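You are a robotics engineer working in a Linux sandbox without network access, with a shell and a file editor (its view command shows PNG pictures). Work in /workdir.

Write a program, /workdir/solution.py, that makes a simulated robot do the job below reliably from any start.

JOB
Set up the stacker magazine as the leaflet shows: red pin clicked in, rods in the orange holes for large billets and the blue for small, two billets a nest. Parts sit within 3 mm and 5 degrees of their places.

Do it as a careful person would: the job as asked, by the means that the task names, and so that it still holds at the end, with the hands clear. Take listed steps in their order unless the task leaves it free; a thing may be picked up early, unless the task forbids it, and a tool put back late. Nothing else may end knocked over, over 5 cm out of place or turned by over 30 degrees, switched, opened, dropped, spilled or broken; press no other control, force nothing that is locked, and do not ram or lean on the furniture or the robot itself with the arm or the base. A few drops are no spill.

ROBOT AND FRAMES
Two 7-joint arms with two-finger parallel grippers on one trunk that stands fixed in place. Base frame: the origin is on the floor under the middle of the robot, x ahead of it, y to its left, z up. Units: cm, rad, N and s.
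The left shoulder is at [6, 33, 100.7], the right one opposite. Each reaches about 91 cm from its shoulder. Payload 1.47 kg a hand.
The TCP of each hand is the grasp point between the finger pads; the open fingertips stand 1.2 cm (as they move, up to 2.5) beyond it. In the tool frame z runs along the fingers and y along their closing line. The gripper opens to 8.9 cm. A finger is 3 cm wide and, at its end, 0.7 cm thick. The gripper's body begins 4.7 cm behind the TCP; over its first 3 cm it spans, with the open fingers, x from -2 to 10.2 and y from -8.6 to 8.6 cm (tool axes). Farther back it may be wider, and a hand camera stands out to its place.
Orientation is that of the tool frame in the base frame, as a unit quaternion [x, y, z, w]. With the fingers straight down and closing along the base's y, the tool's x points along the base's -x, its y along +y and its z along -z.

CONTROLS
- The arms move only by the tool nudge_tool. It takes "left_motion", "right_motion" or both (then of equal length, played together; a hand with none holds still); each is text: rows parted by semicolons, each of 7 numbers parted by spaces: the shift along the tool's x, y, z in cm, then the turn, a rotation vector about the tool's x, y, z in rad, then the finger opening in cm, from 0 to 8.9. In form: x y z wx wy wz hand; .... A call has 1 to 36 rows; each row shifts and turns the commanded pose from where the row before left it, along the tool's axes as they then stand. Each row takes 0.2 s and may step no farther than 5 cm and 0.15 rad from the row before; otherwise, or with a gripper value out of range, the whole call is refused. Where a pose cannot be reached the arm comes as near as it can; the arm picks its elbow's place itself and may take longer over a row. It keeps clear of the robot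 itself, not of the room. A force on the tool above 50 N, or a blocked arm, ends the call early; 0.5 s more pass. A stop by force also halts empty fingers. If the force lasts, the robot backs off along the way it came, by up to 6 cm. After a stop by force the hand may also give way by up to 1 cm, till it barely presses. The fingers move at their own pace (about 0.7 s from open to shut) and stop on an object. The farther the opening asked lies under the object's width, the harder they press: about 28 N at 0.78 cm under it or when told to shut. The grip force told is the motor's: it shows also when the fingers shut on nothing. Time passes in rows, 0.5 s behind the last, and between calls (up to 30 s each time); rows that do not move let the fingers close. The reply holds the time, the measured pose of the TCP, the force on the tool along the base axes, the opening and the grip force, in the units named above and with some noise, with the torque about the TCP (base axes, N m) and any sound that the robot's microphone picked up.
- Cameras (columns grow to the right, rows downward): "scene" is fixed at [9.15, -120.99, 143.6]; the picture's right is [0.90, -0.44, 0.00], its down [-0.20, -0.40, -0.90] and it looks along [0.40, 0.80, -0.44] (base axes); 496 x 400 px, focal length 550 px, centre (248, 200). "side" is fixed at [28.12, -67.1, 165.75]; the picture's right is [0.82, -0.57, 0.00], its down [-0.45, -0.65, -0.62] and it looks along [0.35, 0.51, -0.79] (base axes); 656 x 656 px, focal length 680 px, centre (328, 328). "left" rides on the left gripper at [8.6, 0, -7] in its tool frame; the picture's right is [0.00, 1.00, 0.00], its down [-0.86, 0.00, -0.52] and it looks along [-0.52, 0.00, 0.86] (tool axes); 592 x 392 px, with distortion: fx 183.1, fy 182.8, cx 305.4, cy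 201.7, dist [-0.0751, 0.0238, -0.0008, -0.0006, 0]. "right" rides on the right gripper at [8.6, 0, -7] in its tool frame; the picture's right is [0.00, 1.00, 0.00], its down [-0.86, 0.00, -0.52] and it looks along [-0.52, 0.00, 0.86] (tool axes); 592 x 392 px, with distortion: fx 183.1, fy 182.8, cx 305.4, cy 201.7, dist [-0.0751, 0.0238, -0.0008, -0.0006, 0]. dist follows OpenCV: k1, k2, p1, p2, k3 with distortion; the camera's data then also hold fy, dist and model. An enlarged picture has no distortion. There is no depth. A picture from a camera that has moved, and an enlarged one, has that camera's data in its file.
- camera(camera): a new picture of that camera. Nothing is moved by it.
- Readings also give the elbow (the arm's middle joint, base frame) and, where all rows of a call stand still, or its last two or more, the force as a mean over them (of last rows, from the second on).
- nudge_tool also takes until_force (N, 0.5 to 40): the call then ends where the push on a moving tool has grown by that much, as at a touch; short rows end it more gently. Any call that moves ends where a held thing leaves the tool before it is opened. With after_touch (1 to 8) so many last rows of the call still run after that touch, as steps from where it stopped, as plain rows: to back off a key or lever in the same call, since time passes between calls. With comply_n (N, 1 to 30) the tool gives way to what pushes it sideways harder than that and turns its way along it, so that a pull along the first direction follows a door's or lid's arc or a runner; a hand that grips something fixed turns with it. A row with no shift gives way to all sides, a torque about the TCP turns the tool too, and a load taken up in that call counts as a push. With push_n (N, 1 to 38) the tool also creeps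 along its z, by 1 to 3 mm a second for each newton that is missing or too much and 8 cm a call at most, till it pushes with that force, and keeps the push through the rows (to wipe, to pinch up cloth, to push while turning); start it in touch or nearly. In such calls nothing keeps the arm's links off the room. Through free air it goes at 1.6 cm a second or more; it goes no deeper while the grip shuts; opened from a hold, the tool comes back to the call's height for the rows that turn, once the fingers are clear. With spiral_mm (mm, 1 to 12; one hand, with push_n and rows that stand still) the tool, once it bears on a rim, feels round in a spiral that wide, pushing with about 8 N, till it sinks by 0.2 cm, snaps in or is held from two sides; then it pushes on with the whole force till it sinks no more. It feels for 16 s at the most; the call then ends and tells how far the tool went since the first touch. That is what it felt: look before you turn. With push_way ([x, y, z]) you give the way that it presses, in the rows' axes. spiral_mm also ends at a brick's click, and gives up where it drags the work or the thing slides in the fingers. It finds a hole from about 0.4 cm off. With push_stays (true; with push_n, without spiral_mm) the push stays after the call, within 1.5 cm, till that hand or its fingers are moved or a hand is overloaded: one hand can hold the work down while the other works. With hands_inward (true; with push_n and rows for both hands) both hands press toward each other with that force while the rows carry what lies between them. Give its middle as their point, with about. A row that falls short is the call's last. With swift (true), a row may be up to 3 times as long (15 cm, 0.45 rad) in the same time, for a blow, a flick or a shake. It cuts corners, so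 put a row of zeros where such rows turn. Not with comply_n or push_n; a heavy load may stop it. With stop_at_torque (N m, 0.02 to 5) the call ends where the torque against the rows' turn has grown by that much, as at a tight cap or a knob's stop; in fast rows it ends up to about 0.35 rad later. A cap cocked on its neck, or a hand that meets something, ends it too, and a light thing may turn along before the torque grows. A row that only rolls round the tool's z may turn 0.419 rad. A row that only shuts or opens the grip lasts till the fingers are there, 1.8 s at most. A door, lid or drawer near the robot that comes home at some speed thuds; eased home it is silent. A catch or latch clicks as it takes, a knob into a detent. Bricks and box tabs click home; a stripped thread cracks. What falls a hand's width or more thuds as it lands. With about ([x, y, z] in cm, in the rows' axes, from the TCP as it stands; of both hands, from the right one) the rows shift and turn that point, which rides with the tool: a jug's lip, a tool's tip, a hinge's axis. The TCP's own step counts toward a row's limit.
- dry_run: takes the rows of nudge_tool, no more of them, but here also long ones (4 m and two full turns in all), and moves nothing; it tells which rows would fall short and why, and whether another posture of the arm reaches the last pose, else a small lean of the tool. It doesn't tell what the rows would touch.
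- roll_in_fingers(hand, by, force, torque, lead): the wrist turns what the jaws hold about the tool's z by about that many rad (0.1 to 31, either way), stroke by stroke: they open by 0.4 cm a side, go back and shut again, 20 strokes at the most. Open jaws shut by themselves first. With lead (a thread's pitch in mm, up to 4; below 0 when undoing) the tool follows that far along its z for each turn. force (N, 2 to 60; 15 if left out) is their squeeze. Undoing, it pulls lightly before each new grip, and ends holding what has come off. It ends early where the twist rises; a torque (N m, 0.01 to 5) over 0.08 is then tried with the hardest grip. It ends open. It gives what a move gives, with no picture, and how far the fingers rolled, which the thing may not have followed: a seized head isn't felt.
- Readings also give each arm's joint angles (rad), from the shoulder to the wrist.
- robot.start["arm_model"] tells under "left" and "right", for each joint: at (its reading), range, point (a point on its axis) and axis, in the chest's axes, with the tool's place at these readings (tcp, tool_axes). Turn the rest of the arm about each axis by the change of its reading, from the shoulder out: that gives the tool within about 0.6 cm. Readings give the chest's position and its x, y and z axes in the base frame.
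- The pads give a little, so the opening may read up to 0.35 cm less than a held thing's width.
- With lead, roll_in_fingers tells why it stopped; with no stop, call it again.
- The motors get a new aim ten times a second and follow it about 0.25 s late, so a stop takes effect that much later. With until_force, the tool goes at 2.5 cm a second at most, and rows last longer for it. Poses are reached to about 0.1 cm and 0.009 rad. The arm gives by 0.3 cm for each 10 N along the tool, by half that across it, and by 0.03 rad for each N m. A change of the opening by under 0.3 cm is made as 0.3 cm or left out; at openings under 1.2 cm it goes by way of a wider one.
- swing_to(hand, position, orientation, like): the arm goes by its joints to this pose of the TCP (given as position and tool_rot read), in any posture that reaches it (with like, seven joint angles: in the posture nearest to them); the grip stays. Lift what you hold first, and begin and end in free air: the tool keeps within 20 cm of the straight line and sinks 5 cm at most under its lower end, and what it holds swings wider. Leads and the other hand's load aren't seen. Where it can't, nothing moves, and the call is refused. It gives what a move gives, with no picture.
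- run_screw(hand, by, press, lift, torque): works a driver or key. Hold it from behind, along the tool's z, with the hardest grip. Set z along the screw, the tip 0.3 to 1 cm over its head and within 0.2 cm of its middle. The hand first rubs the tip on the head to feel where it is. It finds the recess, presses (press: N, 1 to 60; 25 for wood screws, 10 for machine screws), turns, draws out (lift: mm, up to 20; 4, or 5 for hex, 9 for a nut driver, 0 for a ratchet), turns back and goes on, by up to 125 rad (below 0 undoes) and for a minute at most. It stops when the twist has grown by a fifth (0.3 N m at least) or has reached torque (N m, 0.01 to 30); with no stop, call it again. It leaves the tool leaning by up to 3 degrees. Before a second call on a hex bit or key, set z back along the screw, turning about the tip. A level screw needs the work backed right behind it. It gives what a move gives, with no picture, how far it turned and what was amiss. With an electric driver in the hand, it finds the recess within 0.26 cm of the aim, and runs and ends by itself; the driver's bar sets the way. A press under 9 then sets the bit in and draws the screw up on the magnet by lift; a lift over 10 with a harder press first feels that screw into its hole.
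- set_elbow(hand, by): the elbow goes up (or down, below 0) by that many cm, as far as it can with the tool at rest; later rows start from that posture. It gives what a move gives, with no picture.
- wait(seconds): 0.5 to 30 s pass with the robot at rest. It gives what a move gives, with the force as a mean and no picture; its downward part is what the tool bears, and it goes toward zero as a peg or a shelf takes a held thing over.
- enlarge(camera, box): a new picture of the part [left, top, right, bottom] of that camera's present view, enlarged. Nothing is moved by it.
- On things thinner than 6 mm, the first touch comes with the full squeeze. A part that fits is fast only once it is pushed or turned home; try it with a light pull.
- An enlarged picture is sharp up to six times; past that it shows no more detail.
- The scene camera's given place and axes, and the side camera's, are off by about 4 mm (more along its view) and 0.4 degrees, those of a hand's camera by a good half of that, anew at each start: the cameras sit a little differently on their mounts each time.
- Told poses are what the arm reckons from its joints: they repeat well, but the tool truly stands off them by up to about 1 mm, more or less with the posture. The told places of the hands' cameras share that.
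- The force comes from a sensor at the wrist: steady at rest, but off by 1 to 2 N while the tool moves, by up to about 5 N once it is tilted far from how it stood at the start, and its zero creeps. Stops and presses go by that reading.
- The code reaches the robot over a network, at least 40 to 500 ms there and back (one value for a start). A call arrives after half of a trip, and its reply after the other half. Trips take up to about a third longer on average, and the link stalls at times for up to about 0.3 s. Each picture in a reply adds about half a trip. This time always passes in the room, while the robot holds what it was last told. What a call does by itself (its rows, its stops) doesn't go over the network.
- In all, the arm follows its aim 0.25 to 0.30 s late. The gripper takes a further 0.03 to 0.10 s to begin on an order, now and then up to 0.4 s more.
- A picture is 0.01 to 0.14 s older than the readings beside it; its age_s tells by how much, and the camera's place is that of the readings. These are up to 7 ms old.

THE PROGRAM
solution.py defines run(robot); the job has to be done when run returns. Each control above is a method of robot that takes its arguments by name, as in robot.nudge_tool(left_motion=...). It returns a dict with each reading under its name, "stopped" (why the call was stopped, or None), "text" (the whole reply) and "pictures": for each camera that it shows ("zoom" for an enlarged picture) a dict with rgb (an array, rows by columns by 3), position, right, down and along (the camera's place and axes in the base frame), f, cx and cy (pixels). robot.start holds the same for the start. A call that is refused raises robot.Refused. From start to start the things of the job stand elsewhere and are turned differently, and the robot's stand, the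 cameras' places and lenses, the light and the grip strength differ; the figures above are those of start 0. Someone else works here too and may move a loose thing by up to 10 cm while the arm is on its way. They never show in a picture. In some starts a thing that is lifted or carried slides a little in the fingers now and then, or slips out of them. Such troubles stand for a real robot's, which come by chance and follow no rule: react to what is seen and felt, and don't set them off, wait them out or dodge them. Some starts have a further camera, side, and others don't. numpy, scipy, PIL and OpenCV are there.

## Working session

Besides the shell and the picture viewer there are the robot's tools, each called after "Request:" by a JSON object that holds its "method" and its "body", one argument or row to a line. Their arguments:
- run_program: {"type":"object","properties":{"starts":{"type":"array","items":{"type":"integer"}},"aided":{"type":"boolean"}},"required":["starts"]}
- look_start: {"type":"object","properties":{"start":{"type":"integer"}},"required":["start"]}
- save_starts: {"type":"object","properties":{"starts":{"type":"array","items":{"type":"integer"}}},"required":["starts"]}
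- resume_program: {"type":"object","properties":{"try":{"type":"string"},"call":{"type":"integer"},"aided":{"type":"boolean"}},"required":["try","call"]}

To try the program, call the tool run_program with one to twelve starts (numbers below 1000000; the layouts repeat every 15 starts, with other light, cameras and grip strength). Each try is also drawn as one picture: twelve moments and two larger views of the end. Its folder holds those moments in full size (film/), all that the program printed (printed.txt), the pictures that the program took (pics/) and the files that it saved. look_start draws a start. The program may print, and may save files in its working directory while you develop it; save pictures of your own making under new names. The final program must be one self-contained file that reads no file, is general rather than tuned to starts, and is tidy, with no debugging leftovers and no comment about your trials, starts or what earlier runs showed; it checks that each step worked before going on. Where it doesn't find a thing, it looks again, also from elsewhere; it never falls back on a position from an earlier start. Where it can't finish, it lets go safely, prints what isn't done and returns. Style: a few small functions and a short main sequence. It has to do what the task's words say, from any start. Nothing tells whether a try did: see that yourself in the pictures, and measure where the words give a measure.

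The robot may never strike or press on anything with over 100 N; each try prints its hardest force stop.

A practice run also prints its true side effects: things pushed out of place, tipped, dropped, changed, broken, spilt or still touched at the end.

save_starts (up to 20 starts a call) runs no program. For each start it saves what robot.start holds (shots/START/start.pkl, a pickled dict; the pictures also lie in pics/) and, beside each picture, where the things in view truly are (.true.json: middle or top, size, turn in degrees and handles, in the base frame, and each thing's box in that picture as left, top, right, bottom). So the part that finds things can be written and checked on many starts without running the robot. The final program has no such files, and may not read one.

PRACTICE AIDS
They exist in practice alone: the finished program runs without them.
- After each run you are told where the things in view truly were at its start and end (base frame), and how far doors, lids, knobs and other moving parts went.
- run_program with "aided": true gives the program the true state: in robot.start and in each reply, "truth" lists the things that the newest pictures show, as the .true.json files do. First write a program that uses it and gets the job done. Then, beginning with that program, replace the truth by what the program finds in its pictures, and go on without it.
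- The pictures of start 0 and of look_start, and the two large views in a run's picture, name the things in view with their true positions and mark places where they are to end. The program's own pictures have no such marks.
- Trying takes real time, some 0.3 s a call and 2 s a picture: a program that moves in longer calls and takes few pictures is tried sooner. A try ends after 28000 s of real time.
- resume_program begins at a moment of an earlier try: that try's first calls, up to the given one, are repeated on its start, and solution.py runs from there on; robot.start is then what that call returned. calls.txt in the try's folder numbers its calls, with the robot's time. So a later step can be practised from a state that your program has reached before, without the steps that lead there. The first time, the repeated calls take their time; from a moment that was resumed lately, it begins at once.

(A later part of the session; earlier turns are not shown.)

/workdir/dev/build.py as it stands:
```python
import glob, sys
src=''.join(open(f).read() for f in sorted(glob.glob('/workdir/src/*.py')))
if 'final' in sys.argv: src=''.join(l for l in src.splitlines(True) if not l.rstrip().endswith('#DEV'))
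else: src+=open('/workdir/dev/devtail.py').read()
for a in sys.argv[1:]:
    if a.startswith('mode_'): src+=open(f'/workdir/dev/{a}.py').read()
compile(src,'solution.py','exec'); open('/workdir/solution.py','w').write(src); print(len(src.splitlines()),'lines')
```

```bash
cd /workdir && cat runs/040_start412/printed.txt; cut -c1-250 runs/040_start412/log.txt | grep -v "^ *shot" | head -120; cat dev/devtail.py
```

```text
      #1 shot left
      #2 t358 l [ 66.01  51.52 106.69] y-0 t30 w8.90/8.9 F [-0.  1.  0.] {'swing': 0.02} E36
      #3 shot left
      #4 t360 l [ 49.97  42.26 107.19] y-2 t15 w8.90/8.9 F [-0.  0.  0.] {'swing': 0.04} E32
      #5 t361 l [ 33.95  32.99 107.74] y-0 t0 w8.90/8.9 F [-0.  0.  1.] {'swing': 0.01} E33
      #6 t363 r [ 48.   -17.75 107.21] y-3 t14 w8.90/8.9 F [-1.  0. -0.] {'swing': 0.02} E-34
      #7 t364 r [ 61.99  -2.52 106.71] y-0 t30 w8.90/8.9 F [-1.  0.  0.] {'swing': 0.01} E-27
      #8 shot right
      #9 t366 r [ 66.03 -28.47 106.74] y-0 t30 w8.90/8.9 F [-0.  0.  0.] {'swing': 0.18} E-32
      #10 shot right
stock rod 1 0.79 0.77 0.73 0.72
stock large billet 0 1.06 1.02 1.01 0.98
stock small billet 0 1.01 1.01
      #11 t371 r [ 54.04 -12.61 106.73] y0 t30 w8.90/8.9 F [-1.  0.  0.] {'swing': 0.01} E-33
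      #12 shot right
      #13 t374 r [ 54.   -30.49 106.7 ] y-0 t30 w8.90/8.9 F [-1.  0.  0.] {'swing': 0.0} E-33
      #14 shot right
      #15 t376 r [ 34.01 -33.03 107.71] y-0 t0 w8.90/8.9 F [-0.  0. -0.] {'swing': 0.0} E-33
      #16 t378 l [ 54.02  35.45 106.66] y0 t30 w8.90/8.9 F [-0.  1.  0.] {'swing': 0.01} E33
      #17 shot left
      #18 t380 l [ 53.95  53.49 106.68] y-0 t30 w8.90/8.9 F [-1.  1.  1.] {'swing': 0.01} E33
      #19 shot left
stock rod 1 0.86 0.84 0.83 0.81
stock large billet 0 1.11 1.09 1.08 1.07
stock small billet 0 1.10 1.07
      #20 t387 l [ 68.92  31.59 106.72] y-0 t30 w8.90/8.9 F [-1.  1.  1.] {'swing': 0.01} E33
      #21 shot left
      #22 t389 l [ 70.02  45.35 106.68] y-0 t30 w8.90/8.9 F [-1.  1.  1.] {'swing': 0.07} E35
      #23 shot left
      #24 t392 l [ 34.11  32.95 107.69] y-0 t-0 w8.90/8.9 F [0. 0. 0.] {'swing': 0.0} E33
      #25 t393 r [ 51.57 -20.7  107.24] y-2 t14 w8.90/8.9 F [-1.  0.  0.] {'swing': 0.01} E-33
      #26 t394 r [ 69.01  -8.49 106.64] y-0 t30 w8.90/8.9 F [-1.  1.  0.] {'swing': 0.02} E-27
      #27 shot right
      #28 t396 r [ 70.06 -22.47 106.75] y0 t30 w8.90/8.9 F [-1.  0.  0.] {'swing': 0.06} E-31
      #29 shot right
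stock rod 1 0.87 0.87 0.86 0.84
stock large billet 0 1.13 1.12 1.11 1.09
stock small billet 0 1.11 1.09
FOUND rod 0.82 [69.93 32.49 76.38] b-113 e38
stock rod 0 0.87 0.87 0.86 0.84 0.82 0.81 0.81 0.81 0.81 0.81 0.81 0.80 0.80 0.79
SURVEYED 12 missing [0, 0, 0, 0] odd []
      #30 t428 r [ 34.   -32.98 107.73] y-0 t0 w8.90/8.9 F [-0.  0. -0.] {'swing': 0.0} E-33
      #31 t431 l [69.67 31.89 91.08] y79 t5 w8.90/8.9 F [0. 0. 0.] {'swing': 0.04} E31
MOVE left rod [68.56 29.22 79.16] y79 t5 w 1.2 -> [54.28  6.64 74.64] y-45 t44 rise 0.8 cost 10.21 STAGE real 486
      #32 t435 l [69.66 31.9  83.54] y79 t5 w2.62/2.7 F [0. 0. 0.] {'until_force': 8} E31
      #33 t437 l [69.7  31.98 79.49] y79 t5 w2.62/2.7 F [0. 0. 1.] {'until_force': 6} E32
      #34 t438 l [69.73 31.88 79.56] y79 t5 w1.25/0.3 F [ 1. -0.  1.]  E32
      #35 t441 l [69.84 31.96 94.75] y79 t5 w1.22/0.3 F [ 1.  0. -0.]  E32
      #36 t443 l [62.72 18.5  94.74] y4 t13 w1.22/0.3 F [-1.  1. -1.] {'swing': 0.02} E32
      #37 t446 l [55.54  5.11 94.83] y-45 t44 w1.22/0.3 F [-2.  2. -1.] {'swing': 0.13} E29
      #38 t447 l [55.64  5.04 94.82] y-45 t44 w1.22/0.3 F [-2.  2. -1.]  E29
      #39 t454 l [55.63  5.12 77.53] y-45 t44 w1.22/0.3 F [-2.  2.  0.] {'until_force': 6} E24
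   put: short by [0.06 0.01 0.05]
      #40 t455 l [55.63  5.12 77.53] y-45 t44 w2.08/2.1 F [-2.  2.  0.]  E24
      #41 t457 l [55.56  5.12 90.92] y-45 t44 w2.08/2.1 F [-2.  2. -0.]  E28
      #42 t460 l [55.59  5.14 94.69] y-45 t44 w2.08/2.1 F [-2.  1.  0.]  E29
      #43 t461 l [ 44.87  19.08 101.17] y-40 t30 w2.08/2.1 F [-1.  1. -0.] {'swing': 0.01} E33
      #44 t463 l [ 33.99  33.   107.73] y-0 t0 w2.08/2.1 F [ 0. -0. -0.] {'swing': 0.0} E33
      #45 t465 r [ 44.39 -13.53  99.37] y60 t-5 w8.90/8.9 F [-0. -0. -0.] {'swing': 0.0} E-32
      #46 t467 r [54.88  6.02 91.06] y123 t-15 w8.90/8.9 F [-1.  0.  0.] {'swing': 0.03} E-18
MOVE right rod [54.28  6.64 74.64] y123 t-15 w 1.2 -> [70.17  9.67 84.24] y30 t75 rise 0.0 cost 7.58  real 521
      #47 t473 r [54.9   6.18 81.07] y123 t-15 w2.69/2.7 F [-0.  0.  0.] {'until_force': 8} E-17
      #48 t475 r [54.95  6.13 77.19] y123 t-15 w2.69/2.7 F [-1. -0.  0.] {'until_force': 6} E-16
      #49 t477 r [54.97  6.12 76.82] y122 t-15 w2.69/2.7 F [-1. -0.  1.] {'until_force': 3} E-16 stopped in row 5 (right hand): the force on the tool changed by as much as was asked
   touch_down stopped in row 5 (right hand): the force on the tool changed by as much as was asked; the commanded pose now lies on the row's line, as far along as the tool got [ 0.02 -0.01 -0.37] -0.0
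      #50 t478 r [54.97  6.13 76.82] y123 t-15 w2.69/2.7 F [-1. -0.  0.]  E-16
      #51 t479 r [54.98  6.13 76.86] y123 t-16 w1.22/0.3 F [-1.  0.  1.]  E-16
      #52 t481 r [54.94  6.07 94.88] y123 t-15 w1.22/0.3 F [-0.  0. -0.]  E-18
      #53 t482 r [58.3   6.65 94.86] y105 t3 w1.22/0.3 F [-0.  1. -1.] {'swing': 0.0} E-22
      #54 t484 r [61.61  7.32 94.93] y77 t27 w1.22/0.3 F [-0.  1. -2.] {'swing': 0.03} E-24
      #55 t486 r [68.31  8.57 94.88] y30 t75 w1.22/0.3 F [-1.  2. -1.] {'swing': 0.01} E-19
      #56 t486 r [68.29  8.59 94.88] y30 t75 w1.22/0.3 F [-1.  2. -0.]  E-19
      #57 shot right
   aim: held off (tool) [0. 0. 0.] drift [0. 0. 0.]
      #58 t488 r [68.24  8.49 94.84] y30 t75 w1.22/0.3 F [-1.  2. -1.]  E-19
      #59 t492 r [68.25  8.57 86.16] y30 t75 w1.15/0.3 F [-1.  2. -1.] {'until_force': 8} E-17
      #60 t494 r [68.26  8.59 83.59] y30 t76 w1.15/0.3 F [-2.  2.  6.] {'until_force': 8} E-16
   put: short by [0.01 0.04 0.17]
      #61 t496 r [68.25  8.59 83.58] y30 t76 w2.11/2.1 F [-1.  2. -0.]  E-16
      #62 t497 r [68.35  8.52 90.44] y30 t75 w2.11/2.1 F [-1.  2. -0.]  E-18
      #63 shot right
   circle [70.17  9.67 84.24] off [-0.01  0.08] r 0.604 of 0.60 score 0.78 share 0.92 True
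      #64 t498 r [68.36  8.59 94.68] y30 t75 w2.11/2.1 F [-1.  2. -0.]  E-19
      #65 t500 r [59.78 -1.82 97.94] y27 t56 w2.11/2.1 F [-1.  2. -0.] {'swing': 0.05} E-28
      #66 t501 r [ 51.2  -12.18 101.17] y18 t38 w2.11/2.1 F [-0.  1. -0.] {'swing': 0.03} E-34
      #67 t503 r [ 42.6  -22.61 104.47] y7 t19 w2.11/2.1 F [-0.  0. -0.] {'swing': 0.01} E-36
      #68 t504 r [ 34.   -32.97 107.75] y-0 t0 w2.11/2.1 F [-0.  0. -0.] {'swing': 0.0} E-33


import pickle as _pickle, time as _time, json as _json
np.set_printoptions(precision=2, suppress=True, linewidth=200)
_S = dict(n=0, calls=0, t0=_time.time(), truth={})
def note(*a): print(*[round(float(x), 2) if isinstance(x, (float, np.floating)) else x for x in a], file=open('log.txt', 'a'))
def note_move(arm, options):
    r = arm.reply
    extra = [l.replace('; the commanded pose', '|').split('|')[0] for l in r['text'].split('\n') if not l.startswith(('left_', 'right_', 'chest', 't:', 'stops so far'))]
    import re
    extra = [e for e in (re.sub(r'(left|right) joints allow a turn.*?\]', '', l) for l in extra) if e.strip()]
    held = []
    for t in r.get('truth') or []:
        c = np.array(t['centre'])
        if np.linalg.norm(c - arm.tcp) < 7 and arm.width > arm.opening + 0.3 and abs((arm.axes.T @ (c - arm.tcp))[1]) < 0.8 and apart(c, arm.tcp) < 2.5 + 3 * (t.get('tilt', 0) > 45):
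            held += ['HELD', arm.axes.T @ (c - arm.tcp), 'tilt', t.get('tilt')]
    note('      #%d t%.0f %s' % (_S['calls'], r['t'], arm.side[0]), arm.tcp, 'y%.0f t%.0f w%.2f/%.1f' % (math.atan2(arm.axes[0, 1], -arm.axes[1, 1]) / DEG, math.atan2(arm.axes[2, 0], -arm.axes[2, 2]) / DEG, arm.width, arm.opening), 'F', np.array(r[arm.side + '_contact_force']).round(0), {k: v for k, v in options.items() if k != 'push_way'} or '', 'E%.0f' % r[arm.side + '_elbow'][1], *held, *extra)
def note_shot(arm, shot):
    _pickle.dump(dict(shot, t=arm.reply['t'], mount=arm.mount, tcp=arm.tcp, tool=arm.axes, side=arm.side, width=arm.width, truth=_S.get('last')), open('s%03d.pkl' % _S['calls'], 'wb'))
    note('      #%d shot' % _S['calls'], arm.side)
def note_plan(m, goal):
    note('MOVE', m.arm.side, m.part.kind.name, m.part.top, 'y%.0f t%.0f' % (m.taking.yaw / DEG, m.taking.tilt / DEG), 'w', m.hold.width, '->', m.place.top, 'y%.0f t%.0f rise %.1f' % (m.putting.yaw / DEG, m.putting.tilt / DEG, m.putting.rise), 'cost', m.cost, '' if m.place is goal else 'STAGE', 'real %.0f' % (_time.time() - _S['t0']))
class Recorder:
    def __init__(self, robot):
        self._r = robot; self.start = dict(robot.start); self.Refused = robot.Refused
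        if 'arm_model' not in self.start: self.start['arm_model'] = _MODEL
    def __getattr__(self, name):
        def call(**kw):
            _S['calls'] += 1
            r = getattr(self._r, name)(**kw)
            if r.get('truth'): _S['last'] = r['truth']
            return r
        return call
_MODEL = {'left': {'at': [0.64315, -0.40841, -0.27053, 2.12319, -0.10559, 1.4118, -2.73144], 'range': [[-3.05433, 3.05433], [-2.02458, 2.05949], [-3.05433, 3.05433], [-0.05236, 3.15905], [-3.05433, 3.05433], [-1.65806, 3.10669], [-3.05433, 3.05433]], 'point': [[6.0, 33.0, 0.0], [6.0, 33.0, 0.0], [-3.31, 39.98, 26.89], [1.24, 38.32, 28.9], [33.69, 25.09, 31.18], [33.69, 25.09, 31.18], [40.68, 22.03, 21.5]], 'axis': [[0.0, 0.0, -1.0], [0.5997, 0.8002, 0.0], [0.3178, -0.2382, -0.9177], [0.3816, 0.9182, -0.1062], [-0.9056, 0.3944, 0.1557], [0.399, 0.9169, -0.002], [-0.0017, 0.0029, 1.0]], 'slides': [False, False, False, False, False, False, False], 'tcp': [40.7, 21.99, 6.52], 'tool_axes': [[-1.0, 0.0003, -0.0017], [0.0003, 1.0, -0.0029], [0.0017, -0.0029, -1.0]]}, 'right': {'at': [1.0177, -0.48956, -0.37123, 2.12599, -0.17261, 1.47829, -2.4398], 'range': [[-3.05433, 3.05433], [-2.02458, 2.05949], [-3.05433, 3.05433], [-0.05236, 3.15905], [-3.05433, 3.05433], [-1.65806, 3.10669], [-3.05433, 3.05433]], 'point': [[6.0, -33.0, 0.0], [6.0, -33.0, 0.0], [-1.24, -44.73, 25.86], [2.65, -42.05, 28.16], [30.07, -20.56, 32.59], [30.07, -20.56, 32.59], [35.87, -15.65, 22.88]], 'axis': [[0.0, 0.0, 1.0], [-0.8509, 0.5253, 0.0], [-0.2471, -0.4002, 0.8825], [-0.6247, 0.762, 0.1706], [0.7597, 0.6436, -0.0927], [-0.6465, 0.763, -0.0004], [0.0, -0.0005, -1.0]], 'slides': [False, False, False, False, False, False, False], 'tcp': [35.87, -15.66, 7.9], 'tool_axes': [[-1.0, -0.0011, 0.0], [-0.0011, 1.0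, -0.0005], [0.0, -0.0005, -1.0]]}}

def truth_off(part):
    for t in _S.get('last') or []:
        if math.dist(t['centre'], part.middle) < 1.5: return 'truth', t['centre']
    return ''
_survey = survey
def survey(arms, bench):
    views = _survey(arms, bench)
    T = {tuple(np.round(t['centre'])): t for v in views for t in _TR.get(id(v.shot), [])}
    odd = [(t['name'][:5], t['centre'], 'b%.0f' % (t['yaw'] + 90), t['tilt']) for t in T.values() if 3 < t.get('tilt', 0) < 177]
    note('SURVEYED', len(views), 'missing', [bench.missing(k) for k in KINDS], 'odd', odd)
    _pickle.dump(dict(plate=bench.plate, rack=bench.rack, leaflet=bench.leaflet, loose=[(p.kind.name, p.top, p.axis) for p in bench.loose], placed=[(p.kind.name, p.top, p.axis) for p in bench.placed], truth=list(T.values())), open('b%03d.pkl' % _S['calls'], 'wb'))
    return views
_TR = {}
_note_shot = note_shot
def note_shot(arm, shot):
    _TR[id(shot)] = _S.get('last') or []; _note_shot(arm, shot)
```

```bash
cd /workdir && python dev/build.py final && cmp solution.py tmp/solution_v10_final.py && echo same
```

```text
1447 lines
same
```

Request:
{"method": "run_program", "body": {
  "starts": [424,425,426,427,428,429,430,431,432,433,434,435]
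}}

```text
start 424: the program ran to its end; ended at 941 s after 588 calls; force stops 0; side effects: none; picture: runs/041_start424/film.png
truly, at the start (base frame, cm): guide rod middle [63.1, 28.6, 78.9], turned -90.0 degrees; guide rod middle [63.1, 24.0, 78.9], turned -90.0 degrees; guide rod middle [63.1, 19.4, 78.9], turned -90.0 degrees; guide rod middle [67.7, 28.6, 78.9], turned -90.0 degrees; guide rod middle [67.7, 24.0, 78.9], turned -90.0 degrees; guide rod middle [67.7, 19.4, 78.9], turned -90.0 degrees; guide rod middle [72.3, 28.6, 78.9], turned -90.0 degrees; guide rod middle [72.3, 24.0, 78.9], turned -90.0 degrees; guide rod middle [72.3, 19.4, 78.9], turned -90.0 degrees; guide rod middle [76.9, 28.6, 78.9], turned -90.0 degrees; guide rod middle [76.9, 24.0, 78.9], turned -90.0 degrees; guide rod middle [76.9, 19.4, 78.9], turned -90.0 degrees; large billet middle [66.4, -34.3, 76.0], turned 16.0 degrees; small billet middle [78.3, -42.3, 76.0], turned -99.0 degrees; large billet middle [55.7, -25.0, 76.0], turned -178.0 degrees; large billet middle [60.0, -42.1, 76.0], turned 174.0 degrees
truly, at the end (base frame, cm): guide rod middle [75.4, -20.0, 79.7], turned -124.0 degrees; guide rod middle [72.0, -16.7, 79.7], turned -120.0 degrees; guide rod middle [72.0, -23.4, 79.7], turned -124.0 degrees; guide rod middle [73.8, -10.3, 79.7], turned -90.0 degrees; guide rod middle [70.2, -10.3, 79.7], turned -90.0 degrees; guide rod middle [68.7, -20.0, 79.7], turned -102.0 degrees; guide rod middle [72.0, -0.4, 79.7], turned -33.0 degrees; guide rod middle [73.9, -6.7, 79.7], turned -111.0 degrees; guide rod middle [70.2, -6.7, 79.7], turned -83.0 degrees; guide rod middle [75.3, 3.0, 79.7], turned -105.0 degrees; guide rod middle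 [72.0, 6.3, 79.7], turned -93.0 degrees; guide rod middle [68.7, 3.0, 79.7], turned -106.0 degrees; large billet middle [71.8, 3.1, 79.2], turned 54.0 degrees; small billet middle [71.9, -8.5, 79.2], turned -92.0 degrees; large billet middle [72.0, 3.0, 83.2], turned -142.0 degrees; large billet middle [72.2, -20.2, 79.2], turned -122.0 degrees
Looking again: a rod was lost in lifting
Looking again: a rod was lost in lifting
Looking again: the right hand was stopped on its way

start 425: the program ran to its end; ended at 915 s after 511 calls; force stops 0; side effects: none; picture: runs/041_start425/film.png
truly, at the start (base frame, cm): guide rod middle [63.1, 33.6, 78.9], turned -90.0 degrees; guide rod middle [63.1, 29.0, 78.9], turned -90.0 degrees; guide rod middle [63.1, 24.4, 78.9], turned -90.0 degrees; guide rod middle [67.7, 33.6, 78.9], turned -90.0 degrees; guide rod middle [67.7, 29.0, 78.9], turned -90.0 degrees; guide rod middle [67.7, 24.4, 78.9], turned -90.0 degrees; guide rod middle [72.3, 33.6, 78.9], turned -90.0 degrees; guide rod middle [72.3, 29.0, 78.9], turned -90.0 degrees; guide rod middle [72.3, 24.4, 78.9], turned -90.0 degrees; guide rod middle [76.9, 33.6, 78.9], turned -90.0 degrees; guide rod middle [76.9, 29.0, 78.9], turned -90.0 degrees; guide rod middle [76.9, 24.4, 78.9], turned -90.0 degrees; large billet middle [69.2, -43.9, 76.0], turned -52.0 degrees; small billet middle [58.2, -37.0, 76.0], turned -14.0 degrees; large billet middle [58.7, -18.6, 76.0], turned -57.0 degrees; large billet middle [84.1, -29.2, 76.0], turned -123.0 degrees
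truly, at the end (base frame, cm): guide rod middle [70.2, -1.8, 79.7], turned -82.0 degrees; guide rod middle [75.3, -15.0, 79.7], turned -120.0 degrees; guide rod middle [72.0, -18.4, 79.7], turned -120.0 degrees; guide rod middle [73.8, -1.7, 79.7], turned -112.0 degrees; guide rod middle [72.0, -11.7, 79.7], turned -113.0 degrees; guide rod middle [68.7, -15.0, 79.7], turned -123.0 degrees; guide rod middle [72.0, 4.6, 79.7], turned -101.0 degrees; guide rod middle [73.8, -5.3, 79.7], turned -82.0 degrees; guide rod middle [70.2, -5.3, 79.7], turned -82.0 degrees; guide rod middle [75.3, 7.9, 79.7], turned -105.0 degrees; guide rod middle [72.0, 11.3, 79.7], turned -91.0 degrees; guide rod middle [68.7, 8.0, 79.7], turned -105.0 degrees; large billet middle [71.9, -15.0, 79.2], turned 1.0 degrees; small billet middle [72.0, -3.6, 83.2], turned -10.0 degrees; large billet middle [71.8, 8.0, 79.2], turned -31.0 degrees; large billet middle [71.9, -15.0, 83.2], turned -78.0 degrees

start 426: the program ran to its end; ended at 868 s after 526 calls; force stops 0; side effects: none; picture: runs/041_start426/film.png
truly, at the start (base frame, cm): guide rod middle [63.1, 33.6, 78.9], turned -90.0 degrees; guide rod middle [63.1, 29.0, 78.9], turned -90.0 degrees; guide rod middle [63.1, 24.4, 78.9], turned -90.0 degrees; guide rod middle [67.7, 33.6, 78.9], turned -90.0 degrees; guide rod middle [67.7, 29.0, 78.9], turned -90.0 degrees; guide rod middle [67.7, 24.4, 78.9], turned -90.0 degrees; guide rod middle [72.3, 33.6, 78.9], turned -90.0 degrees; guide rod middle [72.3, 29.0, 78.9], turned -90.0 degrees; guide rod middle [72.3, 24.4, 78.9], turned -90.0 degrees; guide rod middle [76.9, 33.6, 78.9], turned -90.0 degrees; guide rod middle [76.9, 29.0, 78.9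], turned -90.0 degrees; guide rod middle [76.9, 24.4, 78.9], turned -90.0 degrees; large billet middle [58.0, -39.0, 76.0], turned -158.0 degrees; small billet middle [70.0, -52.6, 76.0], turned 138.0 degrees; large billet middle [77.0, -39.4, 76.0], turned 51.0 degrees; large billet middle [58.1, -54.2, 76.0], turned 42.0 degrees
truly, at the end (base frame, cm): guide rod middle [70.2, -1.7, 79.7], turned -82.0 degrees; guide rod middle [75.3, -15.0, 79.7], turned -124.0 degrees; guide rod middle [72.0, -18.3, 79.7], turned -127.0 degrees; guide rod middle [73.8, -5.3, 79.7], turned -91.0 degrees; guide rod middle [72.0, -11.7, 79.7], turned -120.0 degrees; guide rod middle [68.6, -15.0, 79.7], turned -120.0 degrees; guide rod middle [72.0, 4.7, 79.7], turned -105.0 degrees; guide rod middle [73.8, -1.7, 79.7], turned -113.0 degrees; guide rod middle [70.2, -5.3, 79.7], turned -82.0 degrees; guide rod middle [75.3, 8.0, 79.7], turned -105.0 degrees; guide rod middle [72.0, 11.3, 79.7], turned -98.0 degrees; guide rod middle [68.7, 8.0, 79.7], turned -103.0 degrees; large billet middle [72.1, -15.1, 79.2], turned -102.0 degrees; small billet middle [72.0, -3.5, 79.2], turned 147.0 degrees; large billet middle [72.0, 7.9, 83.2], turned 102.0 degrees; large billet middle [72.0, 7.8, 79.2], turned 109.0 degrees

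start 427: the program ran to its end; ended at 1627 s after 928 calls; force stops 0; side effects: none; picture: runs/041_start427/film.png
truly, at the start (base frame, cm): guide rod middle [63.1, 48.6, 78.9], turned -90.0 degrees; guide rod middle [63.1, 44.0, 78.9], turned -90.0 degrees; guide rod middle [63.1, 39.4, 78.9], turned -90.0 degrees; guide rod middle [67.7, 48.6, 78.9], turned -90.0 degrees; guide rod middle [67.7, 44.0, 78.9], turned -90.0 degrees; guide rod middle [67.7, 39.4, 78.9], turned -90.0 degrees; guide rod middle [72.3, 48.6, 78.9], turned -90.0 degrees; guide rod middle [72.3, 44.0, 78.9], turned -90.0 degrees; guide rod middle [72.3, 39.4, 78.9], turned -90.0 degrees; guide rod middle [76.9, 48.6, 78.9], turned -90.0 degrees; guide rod middle [76.9, 44.0, 78.9], turned -90.0 degrees; guide rod middle [76.9, 39.4, 78.9], turned -90.0 degrees; large billet middle [79.2, -39.2, 76.0], turned 87.0 degrees; small billet middle [63.2, -22.8, 76.0], turned 29.0 degrees; large billet middle [68.0, -14.0, 76.0], turned -47.0 degrees; large billet middle [54.9, 12.4, 76.0], turned -15.0 degrees
truly, at the end (base frame, cm): guide rod middle [70.1, 13.4, 79.7], turned -80.0 degrees; guide rod middle [72.0, -3.3, 79.7], turned -113.0 degrees; guide rod middle [68.7, 0.0, 79.7], turned -126.0 degrees; guide rod middle [68.7, 23.0, 79.7], turned -90.0 degrees; guide rod middle [74.6, 12.0, 77.8], turned 106.0 degrees; guide rod middle [72.0, 3.3, 79.7], turned -120.0 degrees; guide rod middle [72.0, 26.3, 79.7], turned -90.0 degrees; guide rod middle [73.8, 13.3, 79.7], turned -79.0 degrees; guide rod middle [75.3, 0.0, 79.7], turned -118.0 degrees; guide rod middle [75.4, 23.0, 79.7], turned -90.0 degrees; guide rod middle [72.0, 19.6, 79.7],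 turned -105.0 degrees; guide rod middle [73.8, 9.7, 79.7], turned -99.0 degrees; large billet middle [79.2, -39.2, 76.0], turned 87.0 degrees; small billet middle [71.6, 11.6, 80.4], turned -150.0 degrees; large billet middle [72.0, -0.1, 79.2], turned -12.0 degrees; large billet middle [72.2, 23.0, 79.2], turned -37.0 degrees
Looking again: a pin was lost in lifting
Looking again: a rod was lost in lifting
Looking again: a rod was lost in lifting
Looking again: a small billet does not sit in its place
Not done: a small billet does not sit in the middle of its nest
Looking again: a small billet does not sit in its place
Looking again: a small billet is not where it was
Looking again: a small billet is not where it was
Looking again: a small billet is not where it was
Looking again: a small billet is not where it was
Looking again: a small billet has been moved
Looking again: a small billet is not where it was
Not done: still to go in: 1 x small billet, 1 x large billet

start 428: the program ran to its end; ended at 910 s after 549 calls; force stops 0; side effects: none; picture: runs/041_start428/film.png
truly, at the start (base frame, cm): guide rod middle [63.1, 18.6, 78.9], turned -90.0 degrees; guide rod middle [63.1, 14.0, 78.9], turned -90.0 degrees; guide rod middle [63.1, 9.4, 78.9], turned -90.0 degrees; guide rod middle [67.7, 18.6, 78.9], turned -90.0 degrees; guide rod middle [67.7, 14.0, 78.9], turned -90.0 degrees; guide rod middle [67.7, 9.4, 78.9], turned -90.0 degrees; guide rod middle [72.3, 18.6, 78.9], turned -90.0 degrees; guide rod middle [72.3, 14.0, 78.9], turned -90.0 degrees; guide rod middle [72.3, 9.4, 78.9], turned -90.0 degrees; guide rod middle [76.9, 18.6, 78.9], turned -90.0 degrees; guide rod middle [76.9, 14.0, 78.9], turned -90.0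 degrees; guide rod middle [76.9, 9.4, 78.9], turned -90.0 degrees; large billet middle [75.1, -53.4, 76.0], turned 14.0 degrees; small billet middle [65.8, -61.5, 76.0], turned -157.0 degrees; large billet middle [91.2, -44.9, 76.0], turned -176.0 degrees; large billet middle [61.2, -49.5, 76.0], turned 27.0 degrees
truly, at the end (base frame, cm): guide rod middle [72.0, -33.4, 79.7], turned -122.0 degrees; guide rod middle [72.0, -26.7, 79.7], turned -146.0 degrees; guide rod middle [70.2, -20.3, 79.7], turned -146.0 degrees; guide rod middle [68.7, -30.1, 79.7], turned -127.0 degrees; guide rod middle [75.4, -30.0, 79.7], turned -104.0 degrees; guide rod middle [73.8, -20.3, 79.7], turned -24.0 degrees; guide rod middle [72.0, -10.3, 79.7], turned -111.0 degrees; guide rod middle [70.2, -16.7, 79.7], turned -105.0 degrees; guide rod middle [73.8, -16.7, 79.7], turned -90.0 degrees; guide rod middle [75.3, -7.0, 79.7], turned -112.0 degrees; guide rod middle [72.0, -3.7, 79.7], turned -112.0 degrees; guide rod middle [68.7, -7.0, 79.7], turned -105.0 degrees; large billet middle [72.2, -30.1, 79.2], turned 78.0 degrees; small billet middle [71.9, -18.6, 79.2], turned -138.0 degrees; large billet middle [71.9, -30.0, 83.2], turned -124.0 degrees; large billet middle [72.0, -7.0, 83.2], turned 27.0 degrees
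Looking again: a small billet has been moved

start 429: the program ran to its end; ended at 840 s after 557 calls; force stops 0; side effects: none; picture: runs/041_start429/film.png
truly, at the start (base frame, cm): guide rod middle [63.1, 28.6, 78.9], turned -90.0 degrees; guide rod middle [63.1, 24.0, 78.9], turned -90.0 degrees; guide rod middle [63.1, 19.4, 78.9], turned -90.0 degrees; guide rod middle [67.7, 28.6, 78.9], turned -90.0 degrees; guide rod middle [67.7, 24.0, 78.9], turned -90.0 degrees; guide rod middle [67.7, 19.4, 78.9], turned -90.0 degrees; guide rod middle [72.3, 28.6, 78.9], turned -90.0 degrees; guide rod middle [72.3, 24.0, 78.9], turned -90.0 degrees; guide rod middle [72.3, 19.4, 78.9], turned -90.0 degrees; guide rod middle [76.9, 28.6, 78.9], turned -90.0 degrees; guide rod middle [76.9, 24.0, 78.9], turned -90.0 degrees; guide rod middle [76.9, 19.4, 78.9], turned -90.0 degrees; large billet middle [75.9, -41.3, 76.0], turned 119.0 degrees; small billet middle [77.7, -59.9, 76.0], turned 115.0 degrees; large billet middle [55.6, -35.3, 76.0], turned 175.0 degrees; large billet middle [85.3, -40.3, 76.0], turned 75.0 degrees
truly, at the end (base frame, cm): guide rod middle [73.8, -10.3, 79.7], turned -88.0 degrees; guide rod middle [75.3, -20.1, 79.7], turned -113.0 degrees; guide rod middle [72.0, -23.4, 79.7], turned -114.0 degrees; guide rod middle [73.8, -6.7, 79.7], turned -112.0 degrees; guide rod middle [72.0, -16.7, 79.7], turned -98.0 degrees; guide rod middle [68.6, -20.0, 79.7], turned -112.0 degrees; guide rod middle [72.0, -0.4, 79.7], turned -113.0 degrees; guide rod middle [70.2, -6.8, 79.7], turned -83.0 degrees; guide rod middle [70.2, -10.3, 79.7], turned -90.0 degrees; guide rod middle [75.3, 2.9, 79.7], turned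 -105.0 degrees; guide rod middle [72.0, 6.3, 79.7], turned -101.0 degrees; guide rod middle [68.7, 3.0, 79.7], turned -101.0 degrees; large billet middle [72.0, -20.1, 83.2], turned 124.0 degrees; small billet middle [72.0, -8.6, 83.2], turned 138.0 degrees; large billet middle [71.8, -20.1, 79.2], turned -145.0 degrees; large billet middle [71.9, 3.1, 79.2], turned 127.0 degrees
Looking again: the right hand was stopped on its way

start 430: the program ran to its end; ended at 836 s after 592 calls; force stops 0; side effects: none; picture: runs/041_start430/film.png
truly, at the start (base frame, cm): guide rod middle [63.1, 28.6, 78.9], turned -90.0 degrees; guide rod middle [63.1, 24.0, 78.9], turned -90.0 degrees; guide rod middle [63.1, 19.4, 78.9], turned -90.0 degrees; guide rod middle [67.7, 28.6, 78.9], turned -90.0 degrees; guide rod middle [67.7, 24.0, 78.9], turned -90.0 degrees; guide rod middle [67.7, 19.4, 78.9], turned -90.0 degrees; guide rod middle [72.3, 28.6, 78.9], turned -90.0 degrees; guide rod middle [72.3, 24.0, 78.9], turned -90.0 degrees; guide rod middle [72.3, 19.4, 78.9], turned -90.0 degrees; guide rod middle [76.9, 28.6, 78.9], turned -90.0 degrees; guide rod middle [76.9, 24.0, 78.9], turned -90.0 degrees; guide rod middle [76.9, 19.4, 78.9], turned -90.0 degrees; large billet middle [56.6, -20.0, 76.0], turned -178.0 degrees; small billet middle [76.1, -52.7, 76.0], turned 62.0 degrees; large billet middle [83.9, -41.2, 76.0], turned 2.0 degrees; large billet middle [61.9, -56.4, 76.0], turned 105.0 degrees
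truly, at the end (base frame, cm): guide rod middle [73.8, -10.3, 79.7], turned -90.0 degrees; guide rod middle [72.0, -16.7, 79.7], turned -120.0 degrees; guide rod middle [75.3, -20.0, 79.7], turned -133.0 degrees; guide rod middle [70.2, -6.8, 79.7], turned -81.0 degrees; guide rod middle [72.0, -23.3, 79.7], turned -121.0 degrees; guide rod middle [68.7, -20.0, 79.7], turned -114.0 degrees; guide rod middle [72.0, -0.4, 79.7], turned -113.0 degrees; guide rod middle [73.8, -6.8, 79.7], turned -112.0 degrees; guide rod middle [70.2, -10.3, 79.7], turned -79.0 degrees; guide rod middle [75.3, 3.0, 79.7], turned -105.0 degrees; guide rod middle [72.0, 6.3, 79.7], turned -100.0 degrees; guide rod middle [68.7, 3.0, 79.7], turned -101.0 degrees; large billet middle [71.9, 2.9, 83.2], turned -147.0 degrees; small billet middle [72.0, -8.5, 79.2], turned 69.0 degrees; large billet middle [72.0, -20.1, 83.2], turned 56.0 degrees; large billet middle [72.1, 3.0, 79.2], turned 172.0 degrees
Looking again: a large billet has been moved
Looking again: a large billet was lost in lifting

start 431: the program ran to its end; ended at 837 s after 508 calls; force stops 0; side effects: none; picture: runs/041_start431/film.png
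truly, at the start (base frame, cm): guide rod middle [63.1, 28.6, 78.9], turned -90.0 degrees; guide rod middle [63.1, 24.0, 78.9], turned -90.0 degrees; guide rod middle [63.1, 19.4, 78.9], turned -90.0 degrees; guide rod middle [67.7, 28.6, 78.9], turned -90.0 degrees; guide rod middle [67.7, 24.0, 78.9], turned -90.0 degrees; guide rod middle [67.7, 19.4, 78.9], turned -90.0 degrees; guide rod middle [72.3, 28.6, 78.9], turned -90.0 degrees; guide rod middle [72.3, 24.0, 78.9], turned -90.0 degrees; guide rod middle [72.3, 19.4, 78.9], turned -90.0 degrees; guide rod middle [76.9, 28.6, 78.9], turned -90.0 degrees; guide rod middle [76.9, 24.0, 78.9], turned -90.0 degrees; guide rod middle [76.9, 19.4, 78.9], turned -90.0 degrees; large billet middle [72.1, -35.2, 76.0], turned 87.0 degrees; small billet middle [58.6, -44.5, 76.0], turned 9.0 degrees; large billet middle [61.2, -52.8, 76.0], turned 70.0 degrees; large billet middle [84.6, -54.3, 76.0], turned -79.0 degrees
truly, at the end (base frame, cm): guide rod middle [75.3, -20.0, 79.7], turned -113.0 degrees; guide rod middle [72.0, -16.7, 79.7], turned -120.0 degrees; guide rod middle [72.0, -23.3, 79.7], turned -124.0 degrees; guide rod middle [73.8, -10.3, 79.7], turned -90.0 degrees; guide rod middle [70.2, -10.3, 79.7], turned -89.0 degrees; guide rod middle [68.7, -20.0, 79.7], turned -113.0 degrees; guide rod middle [72.0, -0.3, 79.7], turned -101.0 degrees; guide rod middle [73.8, -6.7, 79.7], turned -113.0 degrees; guide rod middle [70.2, -6.7, 79.7], turned -75.0 degrees; guide rod middle [75.3, 3.0, 79.7], turned -103.0 degrees; guide rod middle [72.0, 6.3, 79.7], turned -101.0 degrees; guide rod middle [68.7, 3.0, 79.7], turned -103.0 degrees; large billet middle [72.1, 3.0, 79.2], turned 125.0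 degrees; small billet middle [71.9, -8.4, 83.2], turned 24.0 degrees; large billet middle [71.9, -20.1, 79.2], turned 139.0 degrees; large billet middle [71.9, -20.0, 83.2], turned -22.0 degrees
Looking again: the fingers missed a large billet

start 432: the program ran to its end; ended at 698 s after 472 calls; force stops 0; side effects: none; picture: runs/041_start432/film.png
truly, at the start (base frame, cm): guide rod middle [63.1, 38.6, 78.9], turned -90.0 degrees; guide rod middle [63.1, 34.0, 78.9], turned -90.0 degrees; guide rod middle [63.1, 29.4, 78.9], turned -90.0 degrees; guide rod middle [67.7, 38.6, 78.9], turned -90.0 degrees; guide rod middle [67.7, 34.0, 78.9], turned -90.0 degrees; guide rod middle [67.7, 29.4, 78.9], turned -90.0 degrees; guide rod middle [72.3, 38.6, 78.9], turned -90.0 degrees; guide rod middle [72.3, 34.0, 78.9], turned -90.0 degrees; guide rod middle [72.3, 29.4, 78.9], turned -90.0 degrees; guide rod middle [76.9, 38.6, 78.9], turned -90.0 degrees; guide rod middle [76.9, 34.0, 78.9], turned -90.0 degrees; guide rod middle [76.9, 29.4, 78.9], turned -90.0 degrees; large billet middle [74.4, -36.6, 76.0], turned -109.0 degrees; small billet middle [88.6, -27.0, 76.0], turned -49.0 degrees; large billet middle [86.2, -3.5, 76.0], turned 138.0 degrees; large billet middle [49.5, -30.3, 76.0], turned 94.0 degrees
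truly, at the end (base frame, cm): guide rod middle [70.2, -0.3, 79.7], turned -82.0 degrees; guide rod middle [72.0, -6.7, 79.7], turned -120.0 degrees; guide rod middle [68.7, -10.0, 79.7], turned -127.0 degrees; guide rod middle [73.8, 3.3, 79.7], turned -105.0 degrees; guide rod middle [70.2, 3.2, 79.7], turned -90.0 degrees; guide rod middle [72.0, -13.3, 79.7], turned -127.0 degrees; guide rod middle [72.0, 16.3, 79.7], turned -101.0 degrees; guide rod middle [73.8, -0.3, 79.7], turned -90.0 degrees; guide rod middle [75.3, -10.1, 79.7], turned -120.0 degrees; guide rod middle [75.4, 13.0, 79.7], turned -105.0 degrees; guide rod middle [72.0, 9.6, 79.7], turned -105.0 degrees; guide rod middle [68.7, 13.0, 79.7], turned -101.0 degrees; large billet middle [72.0, 13.1, 83.2], turned -61.0 degrees; small billet middle [72.0, 1.5, 83.2], turned -56.0 degrees; large billet middle [72.0, -10.1, 83.2], turned 168.0 degrees; large billet middle [71.9, -10.0, 79.2], turned 100.0 degrees

start 433: the program ran to its end; ended at 1014 s after 542 calls; force stops 0; side effects: none; picture: runs/041_start433/film.png
truly, at the start (base frame, cm): guide rod middle [63.1, 23.6, 78.9], turned -90.0 degrees; guide rod middle [63.1, 19.0, 78.9], turned -90.0 degrees; guide rod middle [63.1, 14.4, 78.9], turned -90.0 degrees; guide rod middle [67.7, 23.6, 78.9], turned -90.0 degrees; guide rod middle [67.7, 19.0, 78.9], turned -90.0 degrees; guide rod middle [67.7, 14.4, 78.9], turned -90.0 degrees; guide rod middle [72.3, 23.6, 78.9], turned -90.0 degrees; guide rod middle [72.3, 19.0, 78.9], turned -90.0 degrees; guide rod middle [72.3, 14.4, 78.9], turned -90.0 degrees; guide rod middle [76.9, 23.6, 78.9], turned -90.0 degrees; guide rod middle [76.9, 19.0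, 78.9], turned -90.0 degrees; guide rod middle [76.9, 14.4, 78.9], turned -90.0 degrees; large billet middle [84.3, -42.8, 76.0], turned -78.0 degrees; small billet middle [56.2, -21.8, 76.0], turned 51.0 degrees; large billet middle [56.2, -40.1, 76.0], turned 173.0 degrees; large billet middle [71.7, -42.8, 76.0], turned 121.0 degrees
truly, at the end (base frame, cm): guide rod middle [72.0, -21.7, 79.7], turned -123.0 degrees; guide rod middle [72.0, -28.4, 79.7], turned -120.0 degrees; guide rod middle [75.3, -25.0, 79.7], turned -120.0 degrees; guide rod middle [70.2, -11.7, 79.7], turned -97.0 degrees; guide rod middle [68.7, -25.0, 79.7], turned -121.0 degrees; guide rod middle [73.8, -15.3, 79.7], turned -30.0 degrees; guide rod middle [72.0, -5.3, 79.7], turned -112.0 degrees; guide rod middle [73.8, -11.8, 79.7], turned -110.0 degrees; guide rod middle [70.2, -15.3, 79.7], turned -82.0 degrees; guide rod middle [75.3, -2.0, 79.7], turned -112.0 degrees; guide rod middle [72.0, 1.3, 79.7], turned -105.0 degrees; guide rod middle [68.7, -2.0, 79.7], turned -105.0 degrees; large billet middle [72.0, -25.1, 79.2], turned -36.0 degrees; small billet middle [72.1, -13.5, 83.2], turned 31.0 degrees; large billet middle [72.1, -2.1, 79.2], turned -135.0 degrees; large billet middle [72.0, -2.0, 83.2], turned 172.0 degrees
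Looking again: a rod does not sit in its place

start 434: the program ran to its end; ended at 952 s after 524 calls; force stops 0; side effects: none; picture: runs/041_start434/film.png
truly, at the start (base frame, cm): guide rod middle [63.1, 33.6, 78.9], turned -90.0 degrees; guide rod middle [63.1, 29.0, 78.9], turned -90.0 degrees; guide rod middle [63.1, 24.4, 78.9], turned -90.0 degrees; guide rod middle [67.7, 33.6, 78.9], turned -90.0 degrees; guide rod middle [67.7, 29.0, 78.9], turned -90.0 degrees; guide rod middle [67.7, 24.4, 78.9], turned -90.0 degrees; guide rod middle [72.3, 33.6, 78.9], turned -90.0 degrees; guide rod middle [72.3, 29.0, 78.9], turned -90.0 degrees; guide rod middle [72.3, 24.4, 78.9], turned -90.0 degrees; guide rod middle [76.9, 33.6, 78.9], turned -90.0 degrees; guide rod middle [76.9, 29.0, 78.9], turned -90.0 degrees; guide rod middle [76.9, 24.4, 78.9], turned -90.0 degrees; large billet middle [61.4, -28.6, 76.0], turned 88.0 degrees; small billet middle [53.0, -35.5, 76.0], turned 5.0 degrees; large billet middle [67.5, -38.2, 76.0], turned -89.0 degrees; large billet middle [71.3, -47.5, 76.0], turned 111.0 degrees
truly, at the end (base frame, cm): guide rod middle [70.2, -5.3, 79.7], turned -83.0 degrees; guide rod middle [75.3, -15.0, 79.7], turned -119.0 degrees; guide rod middle [72.0, -18.3, 79.7], turned -120.0 degrees; guide rod middle [73.8, -1.7, 79.7], turned -113.0 degrees; guide rod middle [72.0, -11.7, 79.7], turned -123.0 degrees; guide rod middle [68.6, -15.0, 79.7], turned -120.0 degrees; guide rod middle [72.0, 4.6, 79.7], turned -103.0 degrees; guide rod middle [73.8, -5.3, 79.7], turned -90.0 degrees; guide rod middle [70.2, -1.8, 79.7], turned -82.0 degrees; guide rod middle [75.3, 8.0, 79.7], turned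 -105.0 degrees; guide rod middle [72.0, 11.3, 79.7], turned -99.0 degrees; guide rod middle [68.7, 8.0, 79.7], turned -105.0 degrees; large billet middle [72.0, 8.0, 79.2], turned 123.0 degrees; small billet middle [72.0, -3.4, 83.2], turned 9.0 degrees; large billet middle [71.9, -15.0, 83.2], turned -35.0 degrees; large billet middle [72.1, 8.0, 83.2], turned 169.0 degrees
Looking again: a small billet was lost in lifting

start 435: the program ran to its end; ended at 898 s after 563 calls; force stops 0; side effects: none; picture: runs/041_start435/film.png
truly, at the start (base frame, cm): guide rod middle [63.1, 28.6, 78.9], turned -90.0 degrees; guide rod middle [63.1, 24.0, 78.9], turned -90.0 degrees; guide rod middle [63.1, 19.4, 78.9], turned -90.0 degrees; guide rod middle [67.7, 28.6, 78.9], turned -90.0 degrees; guide rod middle [67.7, 24.0, 78.9], turned -90.0 degrees; guide rod middle [67.7, 19.4, 78.9], turned -90.0 degrees; guide rod middle [72.3, 28.6, 78.9], turned -90.0 degrees; guide rod middle [72.3, 24.0, 78.9], turned -90.0 degrees; guide rod middle [72.3, 19.4, 78.9], turned -90.0 degrees; guide rod middle [76.9, 28.6, 78.9], turned -90.0 degrees; guide rod middle [76.9, 24.0, 78.9], turned -90.0 degrees; guide rod middle [76.9, 19.4, 78.9], turned -90.0 degrees; large billet middle [67.5, -35.6, 76.0], turned -75.0 degrees; small billet middle [64.2, -55.1, 76.0], turned -129.0 degrees; large billet middle [84.5, -39.7, 76.0], turned -73.0 degrees; large billet middle [54.8, -40.1, 76.0], turned 82.0 degrees
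truly, at the end (base frame, cm): guide rod middle [73.8, -10.3, 79.7], turned -90.0 degrees; guide rod middle [72.0, -16.7, 79.7], turned -124.0 degrees; guide rod middle [75.3, -20.0, 79.7], turned -122.0 degrees; guide rod middle [70.2, -6.7, 79.7], turned -82.0 degrees; guide rod middle [72.0, -23.4, 79.7], turned -108.0 degrees; guide rod middle [68.7, -20.0, 79.7], turned -113.0 degrees; guide rod middle [72.0, 6.3, 79.7], turned -105.0 degrees; guide rod middle [68.7, 3.0, 79.7], turned -105.0 degrees; guide rod middle [70.2, -10.3, 79.7], turned -83.0 degrees; guide rod middle [75.3, 3.0, 79.7], turned -105.0 degrees; guide rod middle [72.0, -0.3, 79.7], turned -105.0 degrees; guide rod middle [73.8, -6.8, 79.7], turned -105.0 degrees; large billet middle [71.8, -20.1, 79.2], turned -36.0 degrees; small billet middle [72.0, -8.5, 79.2], turned -96.0 degrees; large billet middle [72.0, -20.0, 83.2], turned -21.0 degrees; large billet middle [72.0, 3.0, 79.2], turned 135.0 degrees
Looking again: a rod was lost in lifting
Looking again: the fingers missed a small billet
```

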